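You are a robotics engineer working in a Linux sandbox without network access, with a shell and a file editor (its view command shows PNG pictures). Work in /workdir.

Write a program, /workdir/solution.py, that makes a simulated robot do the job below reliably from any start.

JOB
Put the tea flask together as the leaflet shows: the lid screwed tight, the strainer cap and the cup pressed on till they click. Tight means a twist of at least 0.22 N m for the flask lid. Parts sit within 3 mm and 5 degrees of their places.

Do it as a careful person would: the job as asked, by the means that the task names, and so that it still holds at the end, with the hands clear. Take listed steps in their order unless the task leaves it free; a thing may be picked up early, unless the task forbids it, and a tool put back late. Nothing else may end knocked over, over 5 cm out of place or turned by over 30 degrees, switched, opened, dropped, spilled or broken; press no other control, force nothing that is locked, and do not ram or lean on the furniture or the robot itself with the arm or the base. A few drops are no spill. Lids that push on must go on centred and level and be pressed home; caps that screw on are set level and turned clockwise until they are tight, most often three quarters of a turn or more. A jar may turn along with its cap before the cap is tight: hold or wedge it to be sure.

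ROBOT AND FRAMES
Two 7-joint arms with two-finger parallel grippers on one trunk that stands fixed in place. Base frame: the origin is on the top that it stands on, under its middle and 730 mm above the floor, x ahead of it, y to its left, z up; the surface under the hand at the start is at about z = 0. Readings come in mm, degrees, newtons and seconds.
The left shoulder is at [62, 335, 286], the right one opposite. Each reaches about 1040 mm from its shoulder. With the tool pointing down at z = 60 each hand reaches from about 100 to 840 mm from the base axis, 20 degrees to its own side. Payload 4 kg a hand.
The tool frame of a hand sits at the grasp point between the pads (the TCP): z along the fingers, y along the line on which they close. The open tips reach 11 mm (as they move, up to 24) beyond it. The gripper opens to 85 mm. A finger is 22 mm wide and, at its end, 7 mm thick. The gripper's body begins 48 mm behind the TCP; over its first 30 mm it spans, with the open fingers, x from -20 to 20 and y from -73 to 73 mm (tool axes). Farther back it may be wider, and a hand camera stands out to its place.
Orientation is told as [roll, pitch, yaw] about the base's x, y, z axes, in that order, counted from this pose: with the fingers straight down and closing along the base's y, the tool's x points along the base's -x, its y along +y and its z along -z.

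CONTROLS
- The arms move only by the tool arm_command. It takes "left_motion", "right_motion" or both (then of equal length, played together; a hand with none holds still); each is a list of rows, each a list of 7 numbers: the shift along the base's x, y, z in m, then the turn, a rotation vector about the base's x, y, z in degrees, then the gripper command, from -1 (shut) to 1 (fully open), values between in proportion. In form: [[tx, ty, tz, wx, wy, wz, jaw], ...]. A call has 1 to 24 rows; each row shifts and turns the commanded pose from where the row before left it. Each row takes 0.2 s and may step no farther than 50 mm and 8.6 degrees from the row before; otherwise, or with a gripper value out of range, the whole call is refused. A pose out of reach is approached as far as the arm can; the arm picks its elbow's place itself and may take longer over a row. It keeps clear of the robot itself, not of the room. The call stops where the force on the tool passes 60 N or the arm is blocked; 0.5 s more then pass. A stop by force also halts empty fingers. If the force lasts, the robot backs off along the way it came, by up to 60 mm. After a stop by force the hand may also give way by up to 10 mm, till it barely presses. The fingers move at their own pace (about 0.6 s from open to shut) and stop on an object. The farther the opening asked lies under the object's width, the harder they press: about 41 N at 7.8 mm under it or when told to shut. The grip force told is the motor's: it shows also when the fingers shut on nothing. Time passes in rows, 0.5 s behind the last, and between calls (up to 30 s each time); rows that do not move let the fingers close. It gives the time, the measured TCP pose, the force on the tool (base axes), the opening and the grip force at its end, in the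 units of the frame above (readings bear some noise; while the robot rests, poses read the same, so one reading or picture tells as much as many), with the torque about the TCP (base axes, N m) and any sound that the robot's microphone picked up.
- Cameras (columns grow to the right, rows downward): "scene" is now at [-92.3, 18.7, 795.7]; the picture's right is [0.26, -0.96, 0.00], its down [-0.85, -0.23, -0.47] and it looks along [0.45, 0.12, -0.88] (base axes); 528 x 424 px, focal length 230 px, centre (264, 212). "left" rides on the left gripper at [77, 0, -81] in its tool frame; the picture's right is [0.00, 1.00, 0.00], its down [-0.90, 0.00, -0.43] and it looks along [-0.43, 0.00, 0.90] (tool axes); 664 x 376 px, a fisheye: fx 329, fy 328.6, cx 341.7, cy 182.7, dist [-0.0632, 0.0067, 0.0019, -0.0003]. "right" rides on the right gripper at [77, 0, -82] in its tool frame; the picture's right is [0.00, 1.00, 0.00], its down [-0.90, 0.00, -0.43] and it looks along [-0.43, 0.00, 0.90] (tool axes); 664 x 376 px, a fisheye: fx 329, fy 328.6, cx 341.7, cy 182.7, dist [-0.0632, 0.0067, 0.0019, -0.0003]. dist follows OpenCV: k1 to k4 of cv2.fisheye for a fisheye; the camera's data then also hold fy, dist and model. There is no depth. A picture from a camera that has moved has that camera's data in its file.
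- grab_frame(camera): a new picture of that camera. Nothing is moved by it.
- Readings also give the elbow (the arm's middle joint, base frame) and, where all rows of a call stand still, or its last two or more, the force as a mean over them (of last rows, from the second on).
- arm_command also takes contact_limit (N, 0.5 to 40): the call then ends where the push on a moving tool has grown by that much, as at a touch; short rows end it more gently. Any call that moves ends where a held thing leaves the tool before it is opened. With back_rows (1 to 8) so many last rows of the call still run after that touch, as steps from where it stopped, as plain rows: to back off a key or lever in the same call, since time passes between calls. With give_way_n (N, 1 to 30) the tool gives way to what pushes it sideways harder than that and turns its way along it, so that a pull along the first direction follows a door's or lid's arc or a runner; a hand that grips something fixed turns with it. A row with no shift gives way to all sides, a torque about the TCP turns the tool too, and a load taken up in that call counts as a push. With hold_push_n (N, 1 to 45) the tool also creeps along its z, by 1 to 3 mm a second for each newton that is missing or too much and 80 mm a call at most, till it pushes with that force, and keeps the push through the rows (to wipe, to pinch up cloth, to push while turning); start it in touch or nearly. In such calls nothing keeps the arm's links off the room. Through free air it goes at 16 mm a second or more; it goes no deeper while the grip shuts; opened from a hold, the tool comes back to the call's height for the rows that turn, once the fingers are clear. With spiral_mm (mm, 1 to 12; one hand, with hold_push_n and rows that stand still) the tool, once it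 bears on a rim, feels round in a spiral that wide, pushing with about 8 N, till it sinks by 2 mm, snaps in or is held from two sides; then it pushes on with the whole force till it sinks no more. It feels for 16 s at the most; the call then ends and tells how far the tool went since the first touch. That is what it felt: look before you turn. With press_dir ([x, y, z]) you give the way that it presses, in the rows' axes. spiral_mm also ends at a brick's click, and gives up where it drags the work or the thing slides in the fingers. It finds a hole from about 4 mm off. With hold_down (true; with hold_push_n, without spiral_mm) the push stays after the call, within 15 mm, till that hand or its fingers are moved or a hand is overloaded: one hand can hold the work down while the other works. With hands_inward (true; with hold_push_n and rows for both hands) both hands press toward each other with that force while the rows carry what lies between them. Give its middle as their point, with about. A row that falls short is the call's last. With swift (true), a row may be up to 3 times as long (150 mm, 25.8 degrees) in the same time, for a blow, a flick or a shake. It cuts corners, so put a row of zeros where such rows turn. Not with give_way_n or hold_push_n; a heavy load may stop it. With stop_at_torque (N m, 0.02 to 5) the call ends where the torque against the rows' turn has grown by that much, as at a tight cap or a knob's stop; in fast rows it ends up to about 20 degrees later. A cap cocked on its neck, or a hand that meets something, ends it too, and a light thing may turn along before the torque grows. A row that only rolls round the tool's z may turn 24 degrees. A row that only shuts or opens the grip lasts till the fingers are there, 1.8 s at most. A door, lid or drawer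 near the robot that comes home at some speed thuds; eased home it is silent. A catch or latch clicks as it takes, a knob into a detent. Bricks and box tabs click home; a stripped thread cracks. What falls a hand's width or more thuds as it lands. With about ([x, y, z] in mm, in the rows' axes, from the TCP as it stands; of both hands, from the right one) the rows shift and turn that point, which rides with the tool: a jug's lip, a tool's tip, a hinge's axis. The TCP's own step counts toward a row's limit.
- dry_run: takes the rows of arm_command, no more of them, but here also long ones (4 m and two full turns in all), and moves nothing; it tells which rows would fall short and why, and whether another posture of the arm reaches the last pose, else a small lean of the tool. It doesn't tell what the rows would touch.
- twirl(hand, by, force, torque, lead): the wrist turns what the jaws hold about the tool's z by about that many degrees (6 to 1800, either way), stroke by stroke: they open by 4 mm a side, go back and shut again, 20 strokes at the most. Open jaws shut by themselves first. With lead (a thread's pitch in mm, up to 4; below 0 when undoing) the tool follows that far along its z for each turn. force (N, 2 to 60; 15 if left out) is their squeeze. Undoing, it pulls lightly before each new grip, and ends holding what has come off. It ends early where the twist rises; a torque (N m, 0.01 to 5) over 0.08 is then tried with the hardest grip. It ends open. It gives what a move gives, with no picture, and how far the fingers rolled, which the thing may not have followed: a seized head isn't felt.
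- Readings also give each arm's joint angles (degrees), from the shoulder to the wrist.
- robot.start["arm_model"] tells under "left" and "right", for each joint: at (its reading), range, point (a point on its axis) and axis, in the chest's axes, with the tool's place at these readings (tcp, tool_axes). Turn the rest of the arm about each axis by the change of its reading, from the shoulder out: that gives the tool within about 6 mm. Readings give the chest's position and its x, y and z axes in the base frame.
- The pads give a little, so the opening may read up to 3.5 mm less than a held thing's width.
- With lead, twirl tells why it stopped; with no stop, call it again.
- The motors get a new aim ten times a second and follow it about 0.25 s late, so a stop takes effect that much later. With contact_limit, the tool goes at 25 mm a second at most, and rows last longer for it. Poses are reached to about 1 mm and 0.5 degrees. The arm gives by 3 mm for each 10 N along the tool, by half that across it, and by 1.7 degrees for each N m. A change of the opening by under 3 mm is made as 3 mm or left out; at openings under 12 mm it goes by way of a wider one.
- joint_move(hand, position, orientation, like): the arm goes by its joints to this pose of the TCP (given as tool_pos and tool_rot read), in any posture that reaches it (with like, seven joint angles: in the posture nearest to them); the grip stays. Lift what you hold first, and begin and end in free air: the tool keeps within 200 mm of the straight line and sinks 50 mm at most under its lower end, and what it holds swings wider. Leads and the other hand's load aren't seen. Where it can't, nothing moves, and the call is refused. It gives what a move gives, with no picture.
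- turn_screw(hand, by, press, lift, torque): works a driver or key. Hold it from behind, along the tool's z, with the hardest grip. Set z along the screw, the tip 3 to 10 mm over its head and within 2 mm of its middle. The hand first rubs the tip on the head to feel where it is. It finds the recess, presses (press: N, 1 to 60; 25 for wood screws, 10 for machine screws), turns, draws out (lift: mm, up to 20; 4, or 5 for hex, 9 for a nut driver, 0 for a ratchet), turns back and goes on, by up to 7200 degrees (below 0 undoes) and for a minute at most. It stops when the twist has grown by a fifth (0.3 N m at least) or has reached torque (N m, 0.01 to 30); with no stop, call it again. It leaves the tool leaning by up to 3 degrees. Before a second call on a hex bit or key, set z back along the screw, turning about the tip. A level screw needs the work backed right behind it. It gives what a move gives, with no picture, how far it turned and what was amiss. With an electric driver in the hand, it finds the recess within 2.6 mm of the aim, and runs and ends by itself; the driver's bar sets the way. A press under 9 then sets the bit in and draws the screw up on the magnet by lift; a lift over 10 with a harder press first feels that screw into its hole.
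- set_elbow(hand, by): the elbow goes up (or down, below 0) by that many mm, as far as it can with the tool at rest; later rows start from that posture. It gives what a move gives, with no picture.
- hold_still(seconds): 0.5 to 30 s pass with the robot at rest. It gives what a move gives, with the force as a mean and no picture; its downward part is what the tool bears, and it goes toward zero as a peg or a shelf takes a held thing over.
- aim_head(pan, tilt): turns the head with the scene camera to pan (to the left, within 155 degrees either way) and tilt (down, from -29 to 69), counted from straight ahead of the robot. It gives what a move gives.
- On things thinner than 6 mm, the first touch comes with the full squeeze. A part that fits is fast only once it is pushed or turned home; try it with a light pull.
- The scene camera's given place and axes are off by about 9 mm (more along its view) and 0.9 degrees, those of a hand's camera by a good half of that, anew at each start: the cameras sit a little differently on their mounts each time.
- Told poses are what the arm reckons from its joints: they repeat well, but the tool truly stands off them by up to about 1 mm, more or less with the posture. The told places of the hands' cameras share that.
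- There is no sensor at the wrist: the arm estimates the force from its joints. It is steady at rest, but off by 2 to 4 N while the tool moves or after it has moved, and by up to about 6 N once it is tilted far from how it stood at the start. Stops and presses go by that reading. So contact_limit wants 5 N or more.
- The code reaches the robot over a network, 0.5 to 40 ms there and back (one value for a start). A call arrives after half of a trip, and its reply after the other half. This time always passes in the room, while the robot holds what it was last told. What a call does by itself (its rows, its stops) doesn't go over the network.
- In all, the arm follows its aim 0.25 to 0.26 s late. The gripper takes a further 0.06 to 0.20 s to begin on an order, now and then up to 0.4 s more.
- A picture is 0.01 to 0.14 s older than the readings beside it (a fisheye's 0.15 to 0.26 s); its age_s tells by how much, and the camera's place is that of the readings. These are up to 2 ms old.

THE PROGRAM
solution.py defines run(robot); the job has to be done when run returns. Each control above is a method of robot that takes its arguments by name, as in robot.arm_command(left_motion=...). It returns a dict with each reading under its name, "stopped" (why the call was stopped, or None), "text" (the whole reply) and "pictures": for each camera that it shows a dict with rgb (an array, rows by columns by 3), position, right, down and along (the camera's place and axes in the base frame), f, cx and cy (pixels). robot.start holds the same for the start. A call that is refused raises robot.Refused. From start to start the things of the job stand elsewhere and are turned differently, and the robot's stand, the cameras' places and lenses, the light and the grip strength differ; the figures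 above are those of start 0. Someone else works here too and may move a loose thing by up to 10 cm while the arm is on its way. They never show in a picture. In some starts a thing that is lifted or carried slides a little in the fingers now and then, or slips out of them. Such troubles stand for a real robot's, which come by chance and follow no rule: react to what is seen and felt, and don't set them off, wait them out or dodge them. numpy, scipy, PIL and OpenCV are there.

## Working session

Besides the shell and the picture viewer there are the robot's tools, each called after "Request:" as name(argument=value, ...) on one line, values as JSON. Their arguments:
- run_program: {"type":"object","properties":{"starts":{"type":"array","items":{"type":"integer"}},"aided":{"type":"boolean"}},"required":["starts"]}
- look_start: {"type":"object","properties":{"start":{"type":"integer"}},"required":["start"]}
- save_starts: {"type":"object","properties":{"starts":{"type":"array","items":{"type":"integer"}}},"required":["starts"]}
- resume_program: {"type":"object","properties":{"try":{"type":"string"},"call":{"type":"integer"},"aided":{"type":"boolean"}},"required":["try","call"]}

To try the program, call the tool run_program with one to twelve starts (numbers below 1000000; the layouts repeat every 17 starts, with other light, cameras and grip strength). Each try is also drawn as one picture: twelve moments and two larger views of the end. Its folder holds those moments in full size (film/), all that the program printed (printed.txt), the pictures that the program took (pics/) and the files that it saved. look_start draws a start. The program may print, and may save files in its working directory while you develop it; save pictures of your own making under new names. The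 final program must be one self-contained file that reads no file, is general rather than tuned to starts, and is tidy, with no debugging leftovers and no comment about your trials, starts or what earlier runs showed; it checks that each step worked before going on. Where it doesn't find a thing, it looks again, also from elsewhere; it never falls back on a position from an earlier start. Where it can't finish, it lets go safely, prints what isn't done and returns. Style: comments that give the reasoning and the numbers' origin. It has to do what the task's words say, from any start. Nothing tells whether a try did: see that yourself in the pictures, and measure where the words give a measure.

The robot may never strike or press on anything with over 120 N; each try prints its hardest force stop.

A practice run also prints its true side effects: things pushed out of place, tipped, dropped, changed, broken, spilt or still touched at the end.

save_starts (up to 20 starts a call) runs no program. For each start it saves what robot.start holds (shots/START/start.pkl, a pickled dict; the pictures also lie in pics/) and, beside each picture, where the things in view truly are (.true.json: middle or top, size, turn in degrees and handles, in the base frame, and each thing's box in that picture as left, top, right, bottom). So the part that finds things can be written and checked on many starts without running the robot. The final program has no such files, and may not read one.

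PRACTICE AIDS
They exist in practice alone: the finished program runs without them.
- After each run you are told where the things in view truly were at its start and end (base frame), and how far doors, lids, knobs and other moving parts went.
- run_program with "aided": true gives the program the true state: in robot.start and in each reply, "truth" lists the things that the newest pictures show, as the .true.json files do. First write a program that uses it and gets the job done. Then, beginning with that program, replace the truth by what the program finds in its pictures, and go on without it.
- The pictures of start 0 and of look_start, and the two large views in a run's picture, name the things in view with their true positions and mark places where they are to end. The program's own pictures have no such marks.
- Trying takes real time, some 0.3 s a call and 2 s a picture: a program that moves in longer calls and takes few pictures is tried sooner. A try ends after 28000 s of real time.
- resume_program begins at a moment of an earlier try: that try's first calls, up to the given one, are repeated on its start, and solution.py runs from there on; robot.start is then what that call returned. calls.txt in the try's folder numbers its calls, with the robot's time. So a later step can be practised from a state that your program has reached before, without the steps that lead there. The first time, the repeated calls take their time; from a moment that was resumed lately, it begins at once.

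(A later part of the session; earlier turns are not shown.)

```bash
cd /workdir && ls . dev runs && cat dev/m1_head.py dev/m2_arm.py
```

```text
.:
dev
pics
runs
shots
solution.py
start0

dev:
aided_eyes.py
aided_job.py
base.py
cam.py
m1_head.py
m2_arm.py
m4_room.py
m5_job.py
mk_aided.sh
mont.py
t1.py

runs:
002_start1
003_start0
004_start0
005_start5
006_start5
007_start5
008_start5
009_start5
010_start5
011_start5
012_start5
013_start0
014_start0
015_start0
016_start0
017_start5
018_start5
019_start0
019_start4
020_start0
020_start4
020_start9
021_start11
021_start4
021_start9
"""Puts the tea flask together in the leaflet's order: ring, strainer, cap, lid, cup.

Every part is a body of revolution of known size, so it is found, measured and checked by
laying its circles over the hand cameras' pictures. One hand fetches a part and lowers it on
to the flask by feel; to tighten the lid the other hand holds the flask from the side.
Lengths are in mm, angles in degrees and forces in N, all in the base frame.
"""
from collections import namedtuple
from itertools import product

import cv2
import numpy as np
from scipy import ndimage
from scipy.optimize import least_squares
from scipy.spatial import cKDTree
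from scipy.spatial.transform import Rotation

UP = np.array([0.0, 0.0, 1.0])


class Trouble(Exception):
    """A step did not work; the text says what was seen or felt."""


class Slipped(Trouble):
    """A part has left the fingers."""


def wrap(angle):
    return (angle + 180.0) % 360.0 - 180.0


def heading(angle):
    """The level unit vector at that angle from the base's x."""
    return np.array([np.cos(np.radians(angle)), np.sin(np.radians(angle)), 0.0])


# ------------------------------------------------------------------------------------------
# The parts
# ------------------------------------------------------------------------------------------
# Sizes are the parts' own, measured on them; heights count from a part's foot.
#   radius, height: its outline
#   width:  what the jaws close on (the strainer's flange, the cap's knob, else the wall)
#   tips:   how high the fingertips end: 2 over the table, 1 over the flange's underside,
#           1.5 over the cap's disc, and on lid and cup low enough to lay 25 of pad on them
#   entry:  the height of its foot where it first meets the flask if it is off centre
#   seat:   the height of its foot where it rests once centred, before any press or turn
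Part = namedtuple("Part", "name radius height width tips entry seat")
FLASK = Part("flask", 26.5, 148.0, 52.0, None, None, None)
RING = Part("seal ring", 27.0, 10.0, 54.0, 2.0, 148.0, 120.0)
STRAINER = Part("strainer", 21.0, 65.0, 42.0, 46.0, 148.0, 93.0)
CAP = Part("strainer cap", 19.5, 21.0, 16.0, 9.7, 158.0, 154.3)
LID = Part("lid", 25.5, 53.0, 51.2, 28.0, 158.0, 138.0)
CUP = Part("cup", 29.5, 40.0, 59.0, 14.0, 183.0, 150.0)
ORDER = (RING, STRAINER, CAP, LID, CUP)


# ------------------------------------------------------------------------------------------
# The arms
# ------------------------------------------------------------------------------------------
# A pose is [x, y, z, yaw, pitch]: the TCP, the turn about the vertical and the lean about the
# closing line, which so stays level. Yaw is counted on past 360 as the wrist winds up.
UPPER_ARM, FOREARM, HAND_LENGTH = 420.8, 314.4, 309.5    # from robot.start["arm_model"]
# The joints' ranges, less up to 15 degrees for the elbow's place, which the robot picks itself.
JOINT_LOW = np.array([-165.0, -115.0, -160.0, 14.0, -160.0, -110.0, -160.0])
JOINT_HIGH = np.array([165.0, 115.0, 160.0, 143.0, 160.0, 110.0, 160.0])
FINGERS_DOWN = np.diag([-1.0, 1.0, -1.0])


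def tool_axes(poses):
    """The tool's x, y and z as columns, for one pose or many."""
    return Rotation.from_euler("ZY", poses[..., 3:5], degrees=True).as_matrix() @ FINGERS_DOWN


def tip_reach(opening):
    """How far the tips stand beyond the TCP: they swing on 57 mm links from 11 to 24."""
    return 11.0 + 0.93 * (np.sqrt(57.0 ** 2 - (opening / 2 - 5.2) ** 2) - 43.0)


def hand_balls(opening):
    """The hand as balls [x, y, z, radius] in tool axes, measured with the other hand's camera."""
    half, tip, knuckle = opening / 2, tip_reach(opening), 47.0 + 0.15 * opening
    finger = [(5, half + 6, tip - 7, 7), (5, half + 7, tip - 21, 8), (7, half + 19, tip - 47, 14),
              (6, knuckle, -55, 14), (6, knuckle, -78, 14)]
    balls = [(i * x, j * y, z, r) for x, y, z, r in finger for i in (-1, 1) for j in (-1, 1)]
    balls += [(0, -16, -72, 25), (0, 16, -72, 25), (-44, 0, -102, 28),    # palm, box at the back
              (82, 0, -98, 24), (52, 0, -114, 15), (58, -26, -160, 27), (58, 26, -160, 27)]  # cameras
    balls += [(0, 0, z, 43) for z in range(-115, -320, -40)]              # wrist
    return np.array(balls, float)


def between(start, end, step, turn):
    """Poses from just after start to end, at most step mm and turn degrees apart."""
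    change = end - start
    count = max(np.linalg.norm(change[:3]) / step, np.linalg.norm(change[3:]) / turn, 1.0)
    return np.linspace(start, end, int(np.ceil(count)) + 1)[1:]


def backed(poses, by):
    """The same poses drawn back along the tool's axis."""
    moved = np.array(poses, float)
    moved[..., :3] -= by * tool_axes(moved)[..., 2]
    return moved


class Arm:
    """One arm: its readings, its commanded pose, and what it could reach."""

    def __init__(self, link, side):
        self.link, self.side = link, side
        self.sign = 1.0 if side == "left" else -1.0
        self.shoulder = np.array([60.0, 330.0 * self.sign, 286.0])
        self.opening = self.reading("width")
        self.load = None
        self.adopt_measured_pose()

    def reading(self, name):
        return np.array(self.link.reply[f"{self.side}_{name}"], float)

    def measured(self):
        turn = Rotation.from_euler("xyz", self.reading("tool_rot"), degrees=True).as_matrix()
        return self.reading("tool_pos"), turn @ FINGERS_DOWN

    def adopt_measured_pose(self):
        """After a stop the robot goes on from where the tool is, so this account does too."""
        position, self.axes = self.measured()
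        _, pitch, yaw = self.reading("tool_rot")
        wound = self.easy_yaw(position) - self.sign * self.reading("joint angles")[6]
        self.pose = np.array([*position, wound + wrap(yaw - wound), pitch])

    def easy_yaw(self, point):
        """The yaw that leaves the last joint in mid range: the camera on the far side."""
        return 180.0 + np.degrees(np.arctan2(point[1] - self.shoulder[1], point[0] - self.shoulder[0]))

    def posture(self, poses):
        """Elbows, wrists and reachability for these poses, with the elbow at its highest."""
        def unit(vectors):
            return vectors / (np.linalg.norm(vectors, axis=-1, keepdims=True) + 1e-9)

        axes = tool_axes(poses)
        wrist = poses[:, :3] - HAND_LENGTH * axes[:, :, 2]
        span = np.linalg.norm(wrist - self.shoulder, axis=1, keepdims=True)
        along = (wrist - self.shoulder) / span
        hinge = unit(np.cross(UP, along))
        ahead = (UPPER_ARM ** 2 - FOREARM ** 2 + span ** 2) / (2 * span)
        rise = np.sqrt(np.maximum(UPPER_ARM ** 2 - ahead ** 2, 0.0))
        elbow = self.shoulder + ahead * along + rise * np.cross(along, hinge)
        upper, fore = unit(elbow - self.shoulder), unit(wrist - elbow)
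        # The three wrist joints are the z-y-z angles from the forearm to the tool.
        turn = np.stack([np.cross(hinge, fore), hinge, fore], axis=1) @ (axes * [-1, -1, 1])
        bearing = np.arctan2(along[:, 1], along[:, 0])
        joints = np.degrees(np.stack([
            -self.sign * bearing, np.arccos(upper[:, 2]), 0 * bearing,
            np.arccos(np.clip(np.sum(upper * fore, axis=1), -1, 1)),
            self.sign * np.arctan2(turn[:, 1, 2], turn[:, 0, 2]), np.arccos(np.clip(turn[:, 2, 2], -1, 1)),
            self.sign * np.arctan2(turn[:, 2, 1], -turn[:, 2, 0])], axis=1))
        winding = poses[:, 3] - np.degrees(bearing) - 180.0
        reachable = np.all((joints > JOINT_LOW) & (joints < JOINT_HIGH), axis=1)
        return elbow, wrist, reachable & (np.abs(winding) < 170.0)

    def balls(self, poses, opening):
        """Hand, load and links at these poses: centres (poses x balls x 3) and radii."""
        hand = hand_balls(opening)
        if self.load is not None:
            hand = np.vstack([hand, self.load.balls()])
        centres = poses[:, None, :3] + hand[:, :3] @ tool_axes(poses).transpose(0, 2, 1)
        elbow, wrist, _ = self.posture(poses)
        links = [wrist + share * (elbow - wrist) for share in np.linspace(0.2, 1, 5)]
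        links += [elbow + share * (self.shoulder - elbow) for share in (0.2, 0.4, 0.6)]
        return (np.concatenate([centres, np.stack(links, axis=1)], axis=1),
                np.append(hand[:, 3], [50.0] * len(links)))

    def rows(self, poses):
        rows, position, axes = [], self.pose[:3], self.axes
        jaw = float(np.clip(self.opening / 42.5 - 1.0, -1.0, 1.0))
        for pose, turned in zip(poses, tool_axes(poses)):
            turn = Rotation.from_matrix(turned @ axes.T).as_rotvec(degrees=True)
            rows.append([*((pose[:3] - position) / 1000.0).tolist(), *turn.tolist(), jaw])
            position, axes = pose[:3], turned
        return rows

    def follow(self, poses, **options):
        """Runs through the poses; returns why it stopped early, or None."""
        for first in range(0, len(poses), 24):
            batch = poses[first:first + 24]
            reply = self.link.call("arm_command", **{f"{self.side}_motion": self.rows(batch)}, **options)
            self.pose, self.axes = batch[-1].copy(), tool_axes(batch[-1])
            if reply["stopped"]:
                self.adopt_measured_pose()
                if self.load is not None and "left the tool" in reply["stopped"]:
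                    raise Slipped(f"the {self.load.part.name} slipped out of the fingers")
                return reply["stopped"]
        return None

    def move(self, *stations, step=45.0, turn=8.0):
        """Goes through free air along straight legs, and checks that it has arrived."""
        legs = zip((self.pose, *stations), stations)
        stopped = self.follow(np.vstack([between(start, end, step, turn) for start, end in legs]))
        for _ in range(2):
            position, axes = self.measured()
            miss = np.linalg.norm(position - stations[-1][:3])
            skew = np.degrees(Rotation.from_matrix(axes @ tool_axes(stations[-1]).T).magnitude())
            if miss < 2.5 and skew < 1.5:     # poses are reached to about 1 mm and 0.5 degrees
                return
            self.adopt_measured_pose()
            if "left the tool" not in (stopped or "") and (stopped or miss > 20.0):
                break       # while a thing just let go of still touches, leaving it stops a call too
            stopped = self.follow(between(self.pose, stations[-1], step, turn))
        raise Trouble(f"the {self.side} hand stayed {miss:.0f} mm short of a pose ({stopped})")

    def raise_elbow(self):
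        """The elbow drifts outward over many moves, while routes are planned with it on top."""
        elbow = self.posture(self.pose[None])[0][0]
        if np.linalg.norm(elbow - self.reading("elbow")) > 100.0:
            self.link.call("set_elbow", hand=self.side, by=200)

    def shifted(self, by, yaw=0.0):
        return self.pose + np.array([*by, yaw, 0.0])

    def grip(self, opening):
        self.opening = opening
        self.follow(self.pose[None])
        return float(self.reading("width"))

    def push(self, force, turn=0.0, **options):
        """Pushes along the tool's axis with that force, at rest or while turning."""
        poses = between(self.pose, self.shifted([0, 0, 0], turn), 5.0, 8.0 if abs(turn) > 20.0 else 2.0)
        return self.follow(poses if turn else np.repeat(poses, 5, axis=0), hold_push_n=force, **options)

    def back_off(self, by):
        """After pushing, the commanded pose lies deeper than this account has it, until in free air."""
        self.follow(between(self.pose, backed(self.pose, by), 15.0, 8.0))
        self.adopt_measured_pose()

    def feel(self, end, limit=6.0):
        """Goes slowly towards end and tells whether something was touched on the way."""
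        aim = end.copy()
        touched = self.follow(between(self.pose, end, 5.0, 2.0), contact_limit=limit) is not None
        if touched and np.allclose(aim[:2], self.pose[:2], atol=2.0):
            self.pose[[0, 1, 3, 4]], self.axes = aim[[0, 1, 3, 4]], tool_axes(aim)  # still on its line
        return touched


class Link:
    """The robot's controls, keeping the latest readings and all that was heard."""

    def __init__(self, robot):
        self.robot, self.reply, self.sounds = robot, robot.start, []

    def call(self, control, **arguments):
        try:
            reply = getattr(self.robot, control)(**arguments)
        except self.robot.Refused as refusal:
            raise Trouble(f"{control} was refused: {refusal}") from None
        if "left_tool_pos" in reply:
            self.reply = reply
        self.sounds += [line for line in reply["text"].splitlines() if line.startswith("heard")]
        return reply

    def clicked(self):
        return any("snap" in sound or "click" in sound for sound in self.sounds)


class Load:
    """A part in the jaws: its foot's middle and its axis, in tool axes."""

    def __init__(self, part, foot, axis):
        self.part, self.foot, self.axis = part, foot, axis

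    def balls(self):
        heights = np.linspace(0.0, self.part.height, 3)
        return np.array([[*(self.foot + height * self.axis), self.part.radius] for height in heights])

    def upright_pose(self, foot, yaw):
        """The pose that stands the part upright with its foot at that point."""
        pose = np.array([0.0, 0.0, 0.0, yaw, np.degrees(np.arctan2(self.axis[0], -self.axis[2]))])
        pose[:3] = foot - tool_axes(pose) @ self.foot
        return pose
```

```bash
cd /workdir && cat dev/m4_room.py dev/m5_job.py
```

```text
# ------------------------------------------------------------------------------------------
# Keeping clear
# ------------------------------------------------------------------------------------------
# What stands on the table as part of the robot, measured in the hand cameras' pictures.
ROBOT_POSTS = [(0, 0, 48, 36), (0, 0, 40, 90), (60, 330, 50, 340), (60, -330, 50, 340)]  # x y r top
PLATE_MIDDLE, PLATE_HALF = np.array([-13.0, 0.0, 98.0]), np.array([87.0, 27.0, 10.0])
POLE = np.linspace([0.0, 0.0, 108.0], [-160.0, 0.0, 750.0], 34)    # the head's pole, radius 20
CRUISE = 250.0      # at this TCP height every carried part clears the flask's top by over 15
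AMPLE = 25.0        # more clearance than this earns a pose or a route nothing
TWISTS = np.arange(-130.0, 131.0, 10.0)     # farther from mid range the elbow swings out
# Rests for the left hand (mirrored for the right), ever farther out of the way. The last is
# needed only for work on that side, where there is then table and no wall.
RESTS = [(340.0, 240.0, 420.0), (280.0, 330.0, 420.0), (180.0, 330.0, 410.0), (150.0, 560.0, 420.0)]


def plate_distance(points):
    return np.linalg.norm(np.maximum(np.abs(points - PLATE_MIDDLE) - PLATE_HALF, 0.0), axis=-1)


class Room:
    """What the hands have to keep clear of, and routes that do so."""

    def __init__(self, arms):
        self.arms = arms
        self.places = {}             # part -> the middle of its foot, while it stands on the table
        self.flask_top = FLASK.height
        self.clutter = None          # points on everything else that the pictures show

    def other(self, arm):
        return self.arms[1] if arm is self.arms[0] else self.arms[0]

    def clearance(self, arm, poses, opening=None, but=None, other_at=None):
        """The least gap at each pose; minus infinity where the arm cannot reach.

        The part named by but is left out. The other arm counts only if other_at gives its poses.
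        """
        centres, radii = arm.balls(poses, arm.opening if opening is None else opening)
        posts = list(ROBOT_POSTS)
        for part, foot in self.places.items():
            if part is not but:
                posts.append((*foot[:2], max(part.radius, 29.5 * (part is FLASK)),
                              self.flask_top if part is FLASK else part.height))
        posts = np.array(posts, float)
        aside = np.linalg.norm(centres[..., None, :2] - posts[:, :2], axis=-1) - posts[:, 2]
        above = centres[..., None, 2] - posts[:, 3]
        gaps = [np.where(above > 0, np.hypot(np.maximum(aside, 0.0), above), aside).min(axis=-1),
                plate_distance(centres), cKDTree(POLE).query(centres)[0] - 20.0]
        if self.clutter is not None:
            gaps.append(self.clutter.query(centres, distance_upper_bound=100.0)[0])
        if other_at is not None:
            others, sizes = self.other(arm).balls(other_at, 85.0)
            others, sizes = others.reshape(-1, 3), np.tile(sizes, len(other_at))
            for size in np.unique(sizes):
                gaps.append(cKDTree(others[sizes == size]).query(centres)[0] - size)
        gap = (np.min(gaps, axis=0) - radii).min(axis=1)
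        return np.where(arm.posture(poses)[2], gap, -np.inf)

    def route(self, arm, goal):
        """Stations to the goal and their clearance: the simplest way that is clear enough."""
        start, other_at = arm.pose, self.other(arm).pose[None]
        ways = [[goal]] if min(start[2], goal[2]) >= 140.0 else []
        # Mast and shoulders stand at the back, so a detour leads forward, or else upward.
        for height, forward in product((CRUISE, 330.0, 420.0), (0.0, 110.0, 220.0)):
            rise, sink = start.copy(), goal.copy()
            rise[2], sink[2] = max(start[2], height), max(goal[2], height)
            ways.append([rise, (rise + sink) / 2 + [forward, 0, 0, 0, 0], sink, goal])
        ends = self.clearance(arm, np.array([start, goal]), other_at=other_at)
        wanted = min(AMPLE, *ends[np.isfinite(ends)] - 1.0) if np.isfinite(ends).any() else AMPLE
        best, best_gap = None, -np.inf
        for way in ways:
            poses = np.vstack([between(a, b, 20.0, 8.0) for a, b in zip([start, *way], way)])
            gaps = self.clearance(arm, poses, other_at=other_at)
            gap = gaps[np.argmax(np.isfinite(gaps)):].min()    # it may begin outside the margins
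            if gap > best_gap:
                best, best_gap = way, gap
            if gap >= wanted:
                break
        return best, best_gap

    def travel(self, arm, goal):
        way, gap = self.route(arm, goal)
        if way is None:
            raise Trouble(f"the {arm.side} hand has no way to {np.round(goal[:3])}")
        arm.raise_elbow()
        arm.move(*way)

    def make_way(self, arm, points):
        """Takes the other hand out of the way of this one's work above these points."""
        idle = self.other(arm)
        work = np.vstack([aimed_poses(arm, np.array([*point[:2], height]), 0.0)[::4]
                          for point in points for height in (60.0, 200.0, 340.0)])
        spots = [[x, y * idle.sign, z, idle.easy_yaw((x, y * idle.sign)), 0.0] for x, y, z in RESTS]
        poses = np.array([idle.pose, *spots])
        choice = np.argmax(np.minimum(self.clearance(idle, poses, other_at=work), 40.0))
        if choice > 0:
            self.travel(idle, poses[choice])


def aimed_poses(arm, point, back, pitches=(0.0,)):
    """Poses round the wrist's range whose tool axis meets the point, back mm beyond the TCP."""
    poses = np.array([[0.0, 0.0, 0.0, arm.easy_yaw(point) + twist, pitch]
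                      for pitch in pitches for twist in TWISTS])
    poses[:, :3] = point - back * tool_axes(poses)[:, :, 2]
    return poses


# ------------------------------------------------------------------------------------------
# The job
# ------------------------------------------------------------------------------------------
LEANS = (0.0, -9.0, 9.0, -17.0, 17.0, -25.0, 25.0)   # close to a shoulder the tool has to lean


class Job:
    def __init__(self, robot):
        self.link = Link(robot)
        self.arms = [Arm(self.link, side) for side in ("left", "right")]
        self.room = Room(self.arms)
        self.eyes = Eyes(self.link, self.room)
        self.fitted = []

    # -- finding things -------------------------------------------------------------------

    def best_pose(self, arm, poses, yaw, **options):
        """The clearest of the poses; among clear ones the most upright and nearest to yaw."""
        gaps = self.room.clearance(arm, poses, **options)
        scores = np.minimum(gaps, AMPLE) - 0.5 * np.abs(poses[:, 4]) - 0.08 * np.abs(poses[:, 3] - yaw)
        if not np.isfinite(scores.max()):
            raise Trouble(f"the {arm.side} hand does not reach {np.round(poses[0, :2])}")
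        return poses[np.argmax(scores)]

    def look_round(self, arm, point, heights):
        """Pictures of the point from three sides, which also show how the camera sits."""
        poses = np.vstack([aimed_poses(arm, np.array([*point[:2], height - 120.0]), 120.0, LEANS)
                           for height in heights])
        middle = arm.easy_yaw(point)
        views = []
        for twist in np.array([110.0, 0.0, -110.0]) * (1 if arm.pose[3] > middle else -1):
            self.room.travel(arm, self.best_pose(arm, poses, middle + twist))
            views.append(self.eyes.look(arm))
        return views

    def nearer_arm(self, point):
        return self.arms[0] if point[1] > 0 else self.arms[1]

    def survey(self):
        """Each hand looks round from where it starts, then one from above the parts."""
        for arm in self.arms:
            self.eyes.look(arm)
        for arm in self.arms:
            out = arm.pose[:2] - arm.shoulder[:2]
            point = arm.shoulder[:2] + out * min(1.0, 480.0 / np.linalg.norm(out))
            self.room.make_way(arm, [point])
            self.look_round(arm, point, [400.0])
        self.eyes.place_all()
        middle = np.mean(list(self.room.places.values()), axis=0)
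        arm = self.nearer_arm(middle)
        self.room.make_way(arm, [middle])
        self.look_round(arm, middle, [340.0, 400.0])
        self.eyes.place_all()
        arm = self.nearer_arm(self.room.places[FLASK])
        self.inspect(arm, FLASK)

    def inspect(self, arm, part):
        """Measures where a part stands from close by."""
        self.room.make_way(arm, [self.room.places[part]])
        height = max(170.0, part.height + 100.0)
        views = self.look_round(arm, self.room.places[part], [height, height + 40.0, height + 80.0])
        self.room.places[part] = self.eyes.measure(part, views, self.room.places[part])

    # -- taking a part up -----------------------------------------------------------------

    def placings(self, arm, load):
        """The poses that would set this load on the flask, and their clearance."""
        foot = self.room.places[FLASK]
        poses = np.array([load.upright_pose(foot + load.part.seat * UP, arm.easy_yaw(foot) + twist)
                          for twist in TWISTS])
        above = poses.copy()
        above[:, 2] = CRUISE
        return poses, np.minimum(self.room.clearance(arm, poses, but=FLASK),
                                 self.room.clearance(arm, above, but=FLASK))

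    def grasp(self, arm, part):
        """The best pose to take the part with this hand, and its score."""
        foot = self.room.places[part]
        poses = aimed_poses(arm, foot + (part.tips + 4.0) * UP, tip_reach(part.width) - 4.0, LEANS)
        poses[:, 2] += 11.0 * np.abs(np.sin(np.radians(poses[:, 4])))   # a leaning tip's low corner
        gaps = np.min([self.room.clearance(arm, backed(poses, by), open_for(part), but=part)
                       for by in (0.0, 30.0, 60.0)], axis=0)
        lifted = poses.copy()
        lifted[:, 2] = CRUISE
        scores = (np.where(arm.posture(lifted)[2], np.minimum(gaps, 18.0), -np.inf)
                  - 0.4 * np.abs(poses[:, 4]) - 0.015 * np.abs(poses[:, 3] - arm.easy_yaw(foot))
                  - 0.006 * (np.linalg.norm(foot - arm.shoulder)
                             + np.linalg.norm(self.room.places[FLASK] - arm.shoulder)))
        for lean in LEANS:      # the lean stays as it is all the way to the flask
            chosen = poses[:, 4] == lean
            pose = poses[chosen][0]
            load = Load(part, (foot - pose[:3]) @ tool_axes(pose), UP @ tool_axes(pose))
            scores[chosen] += min(self.placings(arm, load)[1].max(), 18.0)
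        return poses[np.argmax(scores)], scores.max()

    def fetch(self, part):
        """Takes the part up; returns the arm that holds it."""
        arm = max(self.arms, key=lambda arm: self.grasp(arm, part)[1])
        self.room.make_way(arm, [self.room.places[part], self.room.places[FLASK]])
        arm.grip(85.0)
        self.inspect(arm, part)
        for _ in range(4):      # it may have been moved meanwhile, so the last look is from close by
            pose, score = self.grasp(arm, part)
            if not np.isfinite(score):
                raise Trouble(f"the {arm.side} hand does not reach the {part.name}")
            self.room.travel(arm, backed(pose, max(55.0, part.height - part.tips + 25.0)))
            before = self.room.places[part]
            foot = self.room.places[part] = self.eyes.measure(part, [self.eyes.look(arm)], before)
            if np.linalg.norm(foot - before) < 4.0:
                break
        else:
            raise Trouble(f"the {part.name} does not stay in one place")
        pose[:2] += (foot - before)[:2]
        arm.grip(open_for(part))
        arm.move(backed(pose, 25.0))
        touched = arm.feel(pose, 8.0)
        width = 0.0 if touched else arm.grip(0.0)
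        if abs(width - part.width) > 2.5:
            arm.grip(open_for(part))
            arm.move(backed(arm.pose, 80.0))
            raise Trouble(f"the hand missed the {part.name} (touched {touched}, width {width})")
        position, axes = arm.measured()
        arm.load = Load(part, (foot - position) @ axes * [1, 0, 1], UP @ axes)   # the jaws centre it
        del self.room.places[part]
        self.eyes.look(arm)
        # The mast's plate overhangs the table: draw away from it before going up.
        lifted = arm.shifted([0.0, 0.0, 8.0])
        away = (foot - np.clip(foot, PLATE_MIDDLE - PLATE_HALF, PLATE_MIDDLE + PLATE_HALF))[:2]
        distance = np.linalg.norm(away) + 1e-6
        drawn = lifted + [*(away / distance * max(0.0, part.radius + 14.0 - distance)), 0, 0, 0]
        arm.move(lifted, drawn, drawn + [0, 0, 60.0, 0, 0], step=20.0)
        self.check_load(arm)
        return arm

    def check_load(self, arm):
        """Looks at what the hand holds, as it may have slid or slipped out; returns the picture."""
        view, part = self.eyes.look(arm), arm.load.part
        if arm.reading("width") < part.width - 4.0:
            raise Slipped(f"the {part.name} slipped out of the fingers")
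        arm.load = self.eyes.held(view, arm.load)
        return view

    # -- putting it on the flask ----------------------------------------------------------

    def sight_flask(self, arm):
        """Measures the flask past the load, from two sides; returns the yaw to set it down with."""
        for _ in range(4):
            before = self.room.places[FLASK]
            poses, gaps = self.placings(arm, arm.load)
            middle = arm.easy_yaw(before)
            pose = poses[np.argmax(np.minimum(gaps, AMPLE) - 0.02 * np.abs(poses[:, 3] - middle))]
            views = []
            for turn, out in ((-90.0 if pose[3] > middle else 90.0, 0.0), (0.0, 0.0), (0.0, 45.0)):
                spot = np.array([*(before + out * heading(pose[3] + turn))[:2], CRUISE + 10.0,
                                 pose[3] + turn, pose[4]])
                if self.room.clearance(arm, spot[None])[0] > 5.0:
                    self.room.travel(arm, spot)
                    views.append(self.check_load(arm))
            self.room.places[FLASK] = self.eyes.measure(FLASK, views, before)
            if np.linalg.norm(self.room.places[FLASK] - before) < 6.0:
                return pose[3]
        raise Trouble("the flask does not stay in one place")

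    def set_on(self, arm):
        """Lowers the load on to the flask by feel, and lets go once it is down."""
        part = arm.load.part
        yaw = self.sight_flask(arm)
        self.link.sounds.clear()
        for attempt in range(10):
            # A part that lands on a rim is lifted and tried again on a spiral round the aim.
            aim = self.room.places[FLASK] + 1.0 * np.sqrt(attempt) * heading(137.5 * attempt)
            hover = arm.load.upright_pose(aim + (part.entry + 8.0) * UP, yaw)
            above = hover.copy()
            above[2] = max(hover[2], arm.pose[2])
            arm.move(above, hover, step=25.0)
            self.check_load(arm)
            arm.move(arm.load.upright_pose(aim + (part.entry + 6.0) * UP, yaw))
            touched = arm.feel(arm.load.upright_pose(aim + (part.seat - 10.0) * UP, yaw))
            self.check_load(arm)
            position, axes = arm.measured()
            height = (position + axes @ arm.load.foot)[2]
            print('  down', attempt, touched, round(height, 1), self.link.sounds)
            if height < part.seat + (18.0 if part in (RING, STRAINER) else 2.5) or part is CUP:
                break
        else:
            raise Trouble(f"the {part.name} does not go on")
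        arm.grip(min(85.0, part.width + 14.0))
        arm.load = None
        self.fitted.append(part)
        self.room.flask_top = max(self.room.flask_top, (height if part is CUP else part.seat) + part.height)
        arm.move(backed(arm.pose, 55.0))
        self.eyes.look(arm)
        return height

    def press(self, arm, part, height):
        """Presses the part home with the shut fingertips, harder step by step till it clicks."""
        foot = self.eyes.measure(part, [self.eyes.look(arm)], self.room.places[FLASK] + height * UP)
        poses = aimed_poses(arm, foot + part.height * UP, tip_reach(0.0), LEANS[:3])
        pose = self.best_pose(arm, poses, arm.pose[3], opening=0.0, but=FLASK)
        arm.move(backed(pose, 45.0))
        arm.grip(0.0)
        arm.move(backed(pose, 8.0))
        arm.feel(backed(pose, -6.0))
        first = arm.measured()[0]
        for force in (12, 18, 24, 30, 36, 41, 45):
            if self.link.clicked():
                break
            arm.push(force)
            print('  push', force, arm.reading('ft_force'), np.round(arm.measured()[0] - first, 1), self.link.sounds)
        arm.back_off(55.0)
        arm.grip(85.0)
        self.eyes.look(arm)
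        print('  touch top', first[2] - tip_reach(0.0))

    def tighten(self, arm):
        foot = self.room.places[FLASK]
        sweep = lambda arm: np.array([[*foot[:2], 160.0, arm.easy_yaw(foot) + twist, 0.0] for twist in range(90, -91, -10)])
        arm = max([arm, self.room.other(arm)], key=lambda a: min(AMPLE, self.room.clearance(a, sweep(a), 66.0, but=FLASK).min()))
        self.room.make_way(arm, [foot])
        middle = arm.easy_yaw(foot)
        arm.grip(70.0)
        self.room.travel(arm, np.array([*foot[:2], CRUISE, middle + 90.0, 0.0]))
        foot = self.eyes.measure(LID, [self.eyes.look(arm)], foot + LID.seat * UP)
        top = LID.seat + LID.height
        pose = np.array([*foot[:2], top - 27.0, middle + 90.0, 0.0])
        arm.move(backed(pose, 50.0))
        last = self.eyes.rel(arm); total = 0
        for stroke in range(9):
            arm.move(backed(pose, 6.0), pose, step=20.0, turn=20.0)
            width = arm.grip(0.0)
            push = 12 if stroke < 2 else 42
            arm.push(push)
            stopped = arm.push(push, -150.0)
            twists = []
            for _ in range(6):
                arm.push(push, -4.0)
                twists.append(arm.reading("moment")[2])
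            rel = self.eyes.rel(arm); step = (last[-1] - rel[-1] + 60) % 360 - 60; total += step; last = rel
            print('  stroke', stroke, width, stopped and stopped[16:50], np.round(arm.measured()[0], 1), arm.reading('ft_force'), np.round(twists, 2), round(np.mean(twists), 2), rel[:4], 'total', total, self.link.sounds)
            arm.push(2.0)
            arm.grip(66.0)
            arm.back_off(10.0 if stroke < 2 else 20.0)
            pose[:2] = arm.pose[:2]
            pose[2] = max(pose[2] - 1.9, 183.0 - 27.0)
            if stroke > 2 and abs(step) < 10:
                break
        arm.move(backed(arm.pose, 70.0), step=20.0)
        self.room.flask_top = 183.0
        self.room.places[FLASK] = self.eyes.measure(FLASK, [self.eyes.look(arm)], self.room.places[FLASK])

    def fit(self, part):
        arm = self.fetch(part)
        height = self.set_on(arm)
        if part in (CAP, CUP):
            self.press(arm, part, height)
        if part is LID:
            self.tighten(arm)
        self.last = arm


def open_for(part):
    return min(85.0, part.width + 20.0)
```

```bash
cd /workdir && cat dev/aided_eyes.py dev/mk_aided.sh dev/cam.py dev/mont.py
```

```text
import json, sys
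NAMES={'tea flask':FLASK,'seal ring':RING,'tea strainer':STRAINER,'strainer cap':CAP,'flask lid':LID,'flask cup':CUP}
class Logger:
    """dev only: saves every picture with the truth"""
    def setup_log(self):
        self.log=[]; self.truth={}; self.junk={}; self.job=None
    def note(self, r, arm):
        fr=sys._getframe(2); tags=[]; part=None
        while fr is not None:
            if isinstance(fr.f_locals.get('self'),Job):
                tags.append(fr.f_code.co_name); self.job=fr.f_locals['self']
                if part is None and isinstance(fr.f_locals.get('part'),Part): part=fr.f_locals['part'].name
            fr=fr.f_back
        held=[a.load.part for a in self.job.arms if a.load]
        for t in r.get('truth',[]):
            if t['name'] in NAMES:
                p=NAMES[t['name']]; old=self.truth.get(p)
                if old and p not in self.job.fitted and p not in held and np.abs(np.array(old['centre'])-t['centre']).max()>8:
                    print('  MOVED',p.name,old['centre'],'->',t['centre'],'tilt',t['tilt'],'t',self.link.reply['clock'],tags[:2])
                self.truth[p]=t
            else: self.junk[(t['name'],round(t['centre'][0]/40),round(t['centre'][1]/40))]=t
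        p,R=arm.measured(); pic=r['pictures'][arm.side]
        n=len(self.log); cv2.imwrite(f'v{n:03d}.png',pic['rgb'][:,:,::-1])
        self.log.append(dict(n=n,tag=tags,part=part,side=arm.side,tcp=p.tolist(),axes=R.tolist(),width=float(arm.reading('width')),load=arm.load and [arm.load.part.name,arm.load.foot.tolist(),arm.load.axis.tolist()],done=[d.name for d in self.job.fitted],
            cam={k:(v.tolist() if isinstance(v,np.ndarray) else v) for k,v in pic.items() if k!='rgb'},truth=r.get('truth',[]),clock=self.link.reply['clock'],elbows=[a.reading('elbow').tolist() for a in self.job.arms],q=arm.reading('joint angles').tolist(),
            other=[self.job.room.other(arm).pose.tolist()],pose=arm.pose.tolist()))
        json.dump(self.log,open('views.json','w'))
        return tags
class Eyes(Logger):
    def __init__(self, link, room):
        self.link, self.room = link, room; self.setup_log()
    def look(self, arm):
        r=self.link.call('grab_frame',camera=arm.side); self.tags=self.note(r,arm); pts=[]
        for t in self.junk.values():
            c=np.array(t['centre']); sx,sy,sz=t['size']; u=heading(t['yaw']); v=heading(t['yaw']+90)
            if 'leaflet' in t['name']:
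                for a in np.arange(-sx/2,sx/2+1,10):
                    for s in np.linspace(0,1,30): pts.append([*(c+a*u+(s-.5)*sy*v)[:2],s*sz])
            else:
                for a in range(0,360,15):
                    for z in np.arange(t['foot_top_z'][1],0,-10): pts.append([*(c+min(sx,sy)/2*heading(a))[:2],z])
        if pts: self.room.clutter=cKDTree(np.array(pts))
        return arm
    def rel(self, arm):
        r=self.link.call('grab_frame',camera=arm.side); t={x['name']:x for x in r['truth']}
        if 'tea flask' not in t or 'flask lid' not in t: return None
        return t['tea flask']['centre'],t['tea flask']['tilt'],t['tea flask']['yaw'],t['flask lid']['foot_top_z'],'rel',(t['flask lid']['yaw']-t['tea flask']['yaw'])%360
    def place_all(self):
        for p,t in self.truth.items(): self.room.places[p]=np.array([*t['centre'][:2],0.])
    def measure(self, part, views, guess):
        return np.array([*self.truth[part]['centre'][:2],guess[2]])
    def held(self, arm, load):
        t=self.truth[load.part]; p,R=arm.measured(); c=R.T@(np.array(t['centre'])-p); e=load.foot+load.axis*load.part.height/2
        if np.linalg.norm(c-e)>2.0 or t['tilt']>1:
            print('  SLID',self.tags[:2],load.part.name,np.round(c-e,1),'tilt',t['tilt'],t['centre'],'w',arm.reading('width'),'t',self.link.reply['clock'])
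            return Load(load.part,load.foot+(c-e)*[1,0,1],load.axis)
        return load
def run(robot):
    job=Job(robot); job.survey(); eyes=job.eyes
    for part in ORDER:
        print(part.name, 't', job.link.reply['clock'])
        for attempt in range(3):
            try:
                job.fit(part); break
            except Trouble as e:
                print('  TROUBLE',e,job.link.reply['clock'],[l for l in job.link.reply['text'].splitlines() if 'heard' in l or 'reach' in l])
                if 'slipped' not in str(e) and 'missed' not in str(e): return
                for a in job.arms:
                    if a.load:
                        print('  lost at',a.measured()[0],a.reading('width')); a.load=None
                        for _ in range(2):
                            eyes.look(a); print('  ..',eyes.truth[part]['centre'],eyes.truth[part]['tilt']); job.link.call('hold_still',seconds=1); print('  ..',[l for l in job.link.reply['text'].splitlines() if 'heard' in l])
                        a.move(a.shifted([0,0,max(1,250-a.pose[2])])); a.grip(85); job.look_round(a,a.pose,[260,300])
                    elif a.pose[2]<140: a.grip(85); job.look_round(a,a.pose,[220,260])
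                print('  now',eyes.truth[part])
                if eyes.truth[part]['tilt']>10 or eyes.truth[part]['centre'][2]>60: return
                job.room.places[part]=np.array([*eyes.truth[part]['centre'][:2],0.])
        else: return
    job.look_round(job.last,job.room.places[FLASK],[290.,330.])
    print('DONE',[(t['name'][-4:],t['centre'],t['foot_top_z'],t['tilt']) for t in eyes.truth.values()])
    print('left elbow max y',max(v['elbows'][0][1] for v in eyes.log))
cd /workdir; cat dev/m1_head.py dev/m2_arm.py dev/m4_room.py dev/m5_job.py dev/aided_eyes.py > solution.py; python3 -c "import solution"
import json, numpy as np, cv2
def load(path):
    p=json.load(open(path.replace('.png','.json')))
    p={k:(np.array(v) if isinstance(v,list) else v) for k,v in p.items()}
    p['rgb']=cv2.imread(path)[:,:,::-1].copy(); return p
def proj(p,X):
    d=X-p['position']; x,y,z=d@p['right'],d@p['down'],d@p['along']
    if 'dist' not in p: return np.stack([p['f']*x/z+p['cx'],p['f']*y/z+p['cy']],-1)
    r=np.hypot(x,y)+1e-9; t=np.arctan2(r,z); k=p['dist']; t2=t*t
    s=t*(1+t2*(k[0]+t2*(k[1]+t2*(k[2]+t2*k[3]))))/r
    return np.stack([p['f']*x*s+p['cx'],p['fy']*y*s+p['cy']],-1)
def plane(p,o,a,b,ra,rb,s=3,grid=10,gamma=1):
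    A,B=np.meshgrid(np.arange(ra[0],ra[1],1/s),np.arange(rb[1],rb[0],-1/s))
    uv=proj(p,np.array(o)+A[...,None]*np.array(a)+B[...,None]*np.array(b)).astype(np.float32)
    im=cv2.remap(p['rgb'][:,:,::-1],uv[...,0],uv[...,1],cv2.INTER_CUBIC)
    im=(255*(im/255.)**gamma).astype(np.uint8)
    ov=im.copy()
    for x in range(ra[0],ra[1],grid): 
        cv2.line(ov,(int((x-ra[0])*s),0),(int((x-ra[0])*s),im.shape[0]),(0,0,255) if x%(5*grid)==0 else (255,255,0),1)
        if x%(5*grid)==0: cv2.putText(im,str(x),(int((x-ra[0])*s),12),0,.45,(0,0,255),1)
    for y in range(rb[0],rb[1],grid): 
        cv2.line(ov,(0,int((rb[1]-y)*s)),(im.shape[1],int((rb[1]-y)*s)),(0,0,255) if y%(5*grid)==0 else (255,255,0),1)
        if y%(5*grid)==0: cv2.putText(im,str(y),(0,int((rb[1]-y)*s)),0,.45,(0,0,255),1)
    return cv2.addWeighted(im,.75,ov,.25,0)
import sys,cv2,numpy as np
def mont(files,out,cols=2,scale=1,rot=True,crop=None):
    ims=[]
    for f in files:
        im=cv2.imread(f)
        if crop: im=im[crop[1]:crop[3],crop[0]:crop[2]]
        if rot: im=im[::-1,::-1].copy()
        im=cv2.resize(im,None,fx=scale,fy=scale,interpolation=cv2.INTER_CUBIC)
        cv2.putText(im,f.split('/')[-1],(4,14),0,.45,(0,255,255),1)
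        ims.append(im)
    H=max(i.shape[0] for i in ims);W=max(i.shape[1] for i in ims)
    ims=[cv2.copyMakeBorder(i,0,H-i.shape[0],0,W-i.shape[1],0) for i in ims]
    while len(ims)%cols: ims.append(np.zeros_like(ims[0]))
    cv2.imwrite(out,np.vstack([np.hstack(ims[i:i+cols]) for i in range(0,len(ims),cols)]))
if __name__=='__main__':
    import argparse
    a=argparse.ArgumentParser();a.add_argument('f',nargs='+');a.add_argument('-o',default='/tmp/m.png');a.add_argument('-c',type=int,default=2);a.add_argument('-s',type=float,default=1);a.add_argument('-r',action='store_true');a.add_argument('--crop',type=int,nargs=4)
    a=a.parse_args();mont(a.f,a.o,a.c,a.s,a.r,a.crop)
```

```bash
cd /workdir && sed -i 's/CUP = Part("cup", 29.5, 40.0, 59.0, 14.0, 183.0, 150.0)/CUP = Part("cup", 29.5, 40.0, 59.0, 14.0, 183.0, 148.2)/' dev/m1_head.py && sh dev/mk_aided.sh && df -h /workdir | tail -1
```

```text
/dev/vda        252G  2.0G   80G   3% /
```

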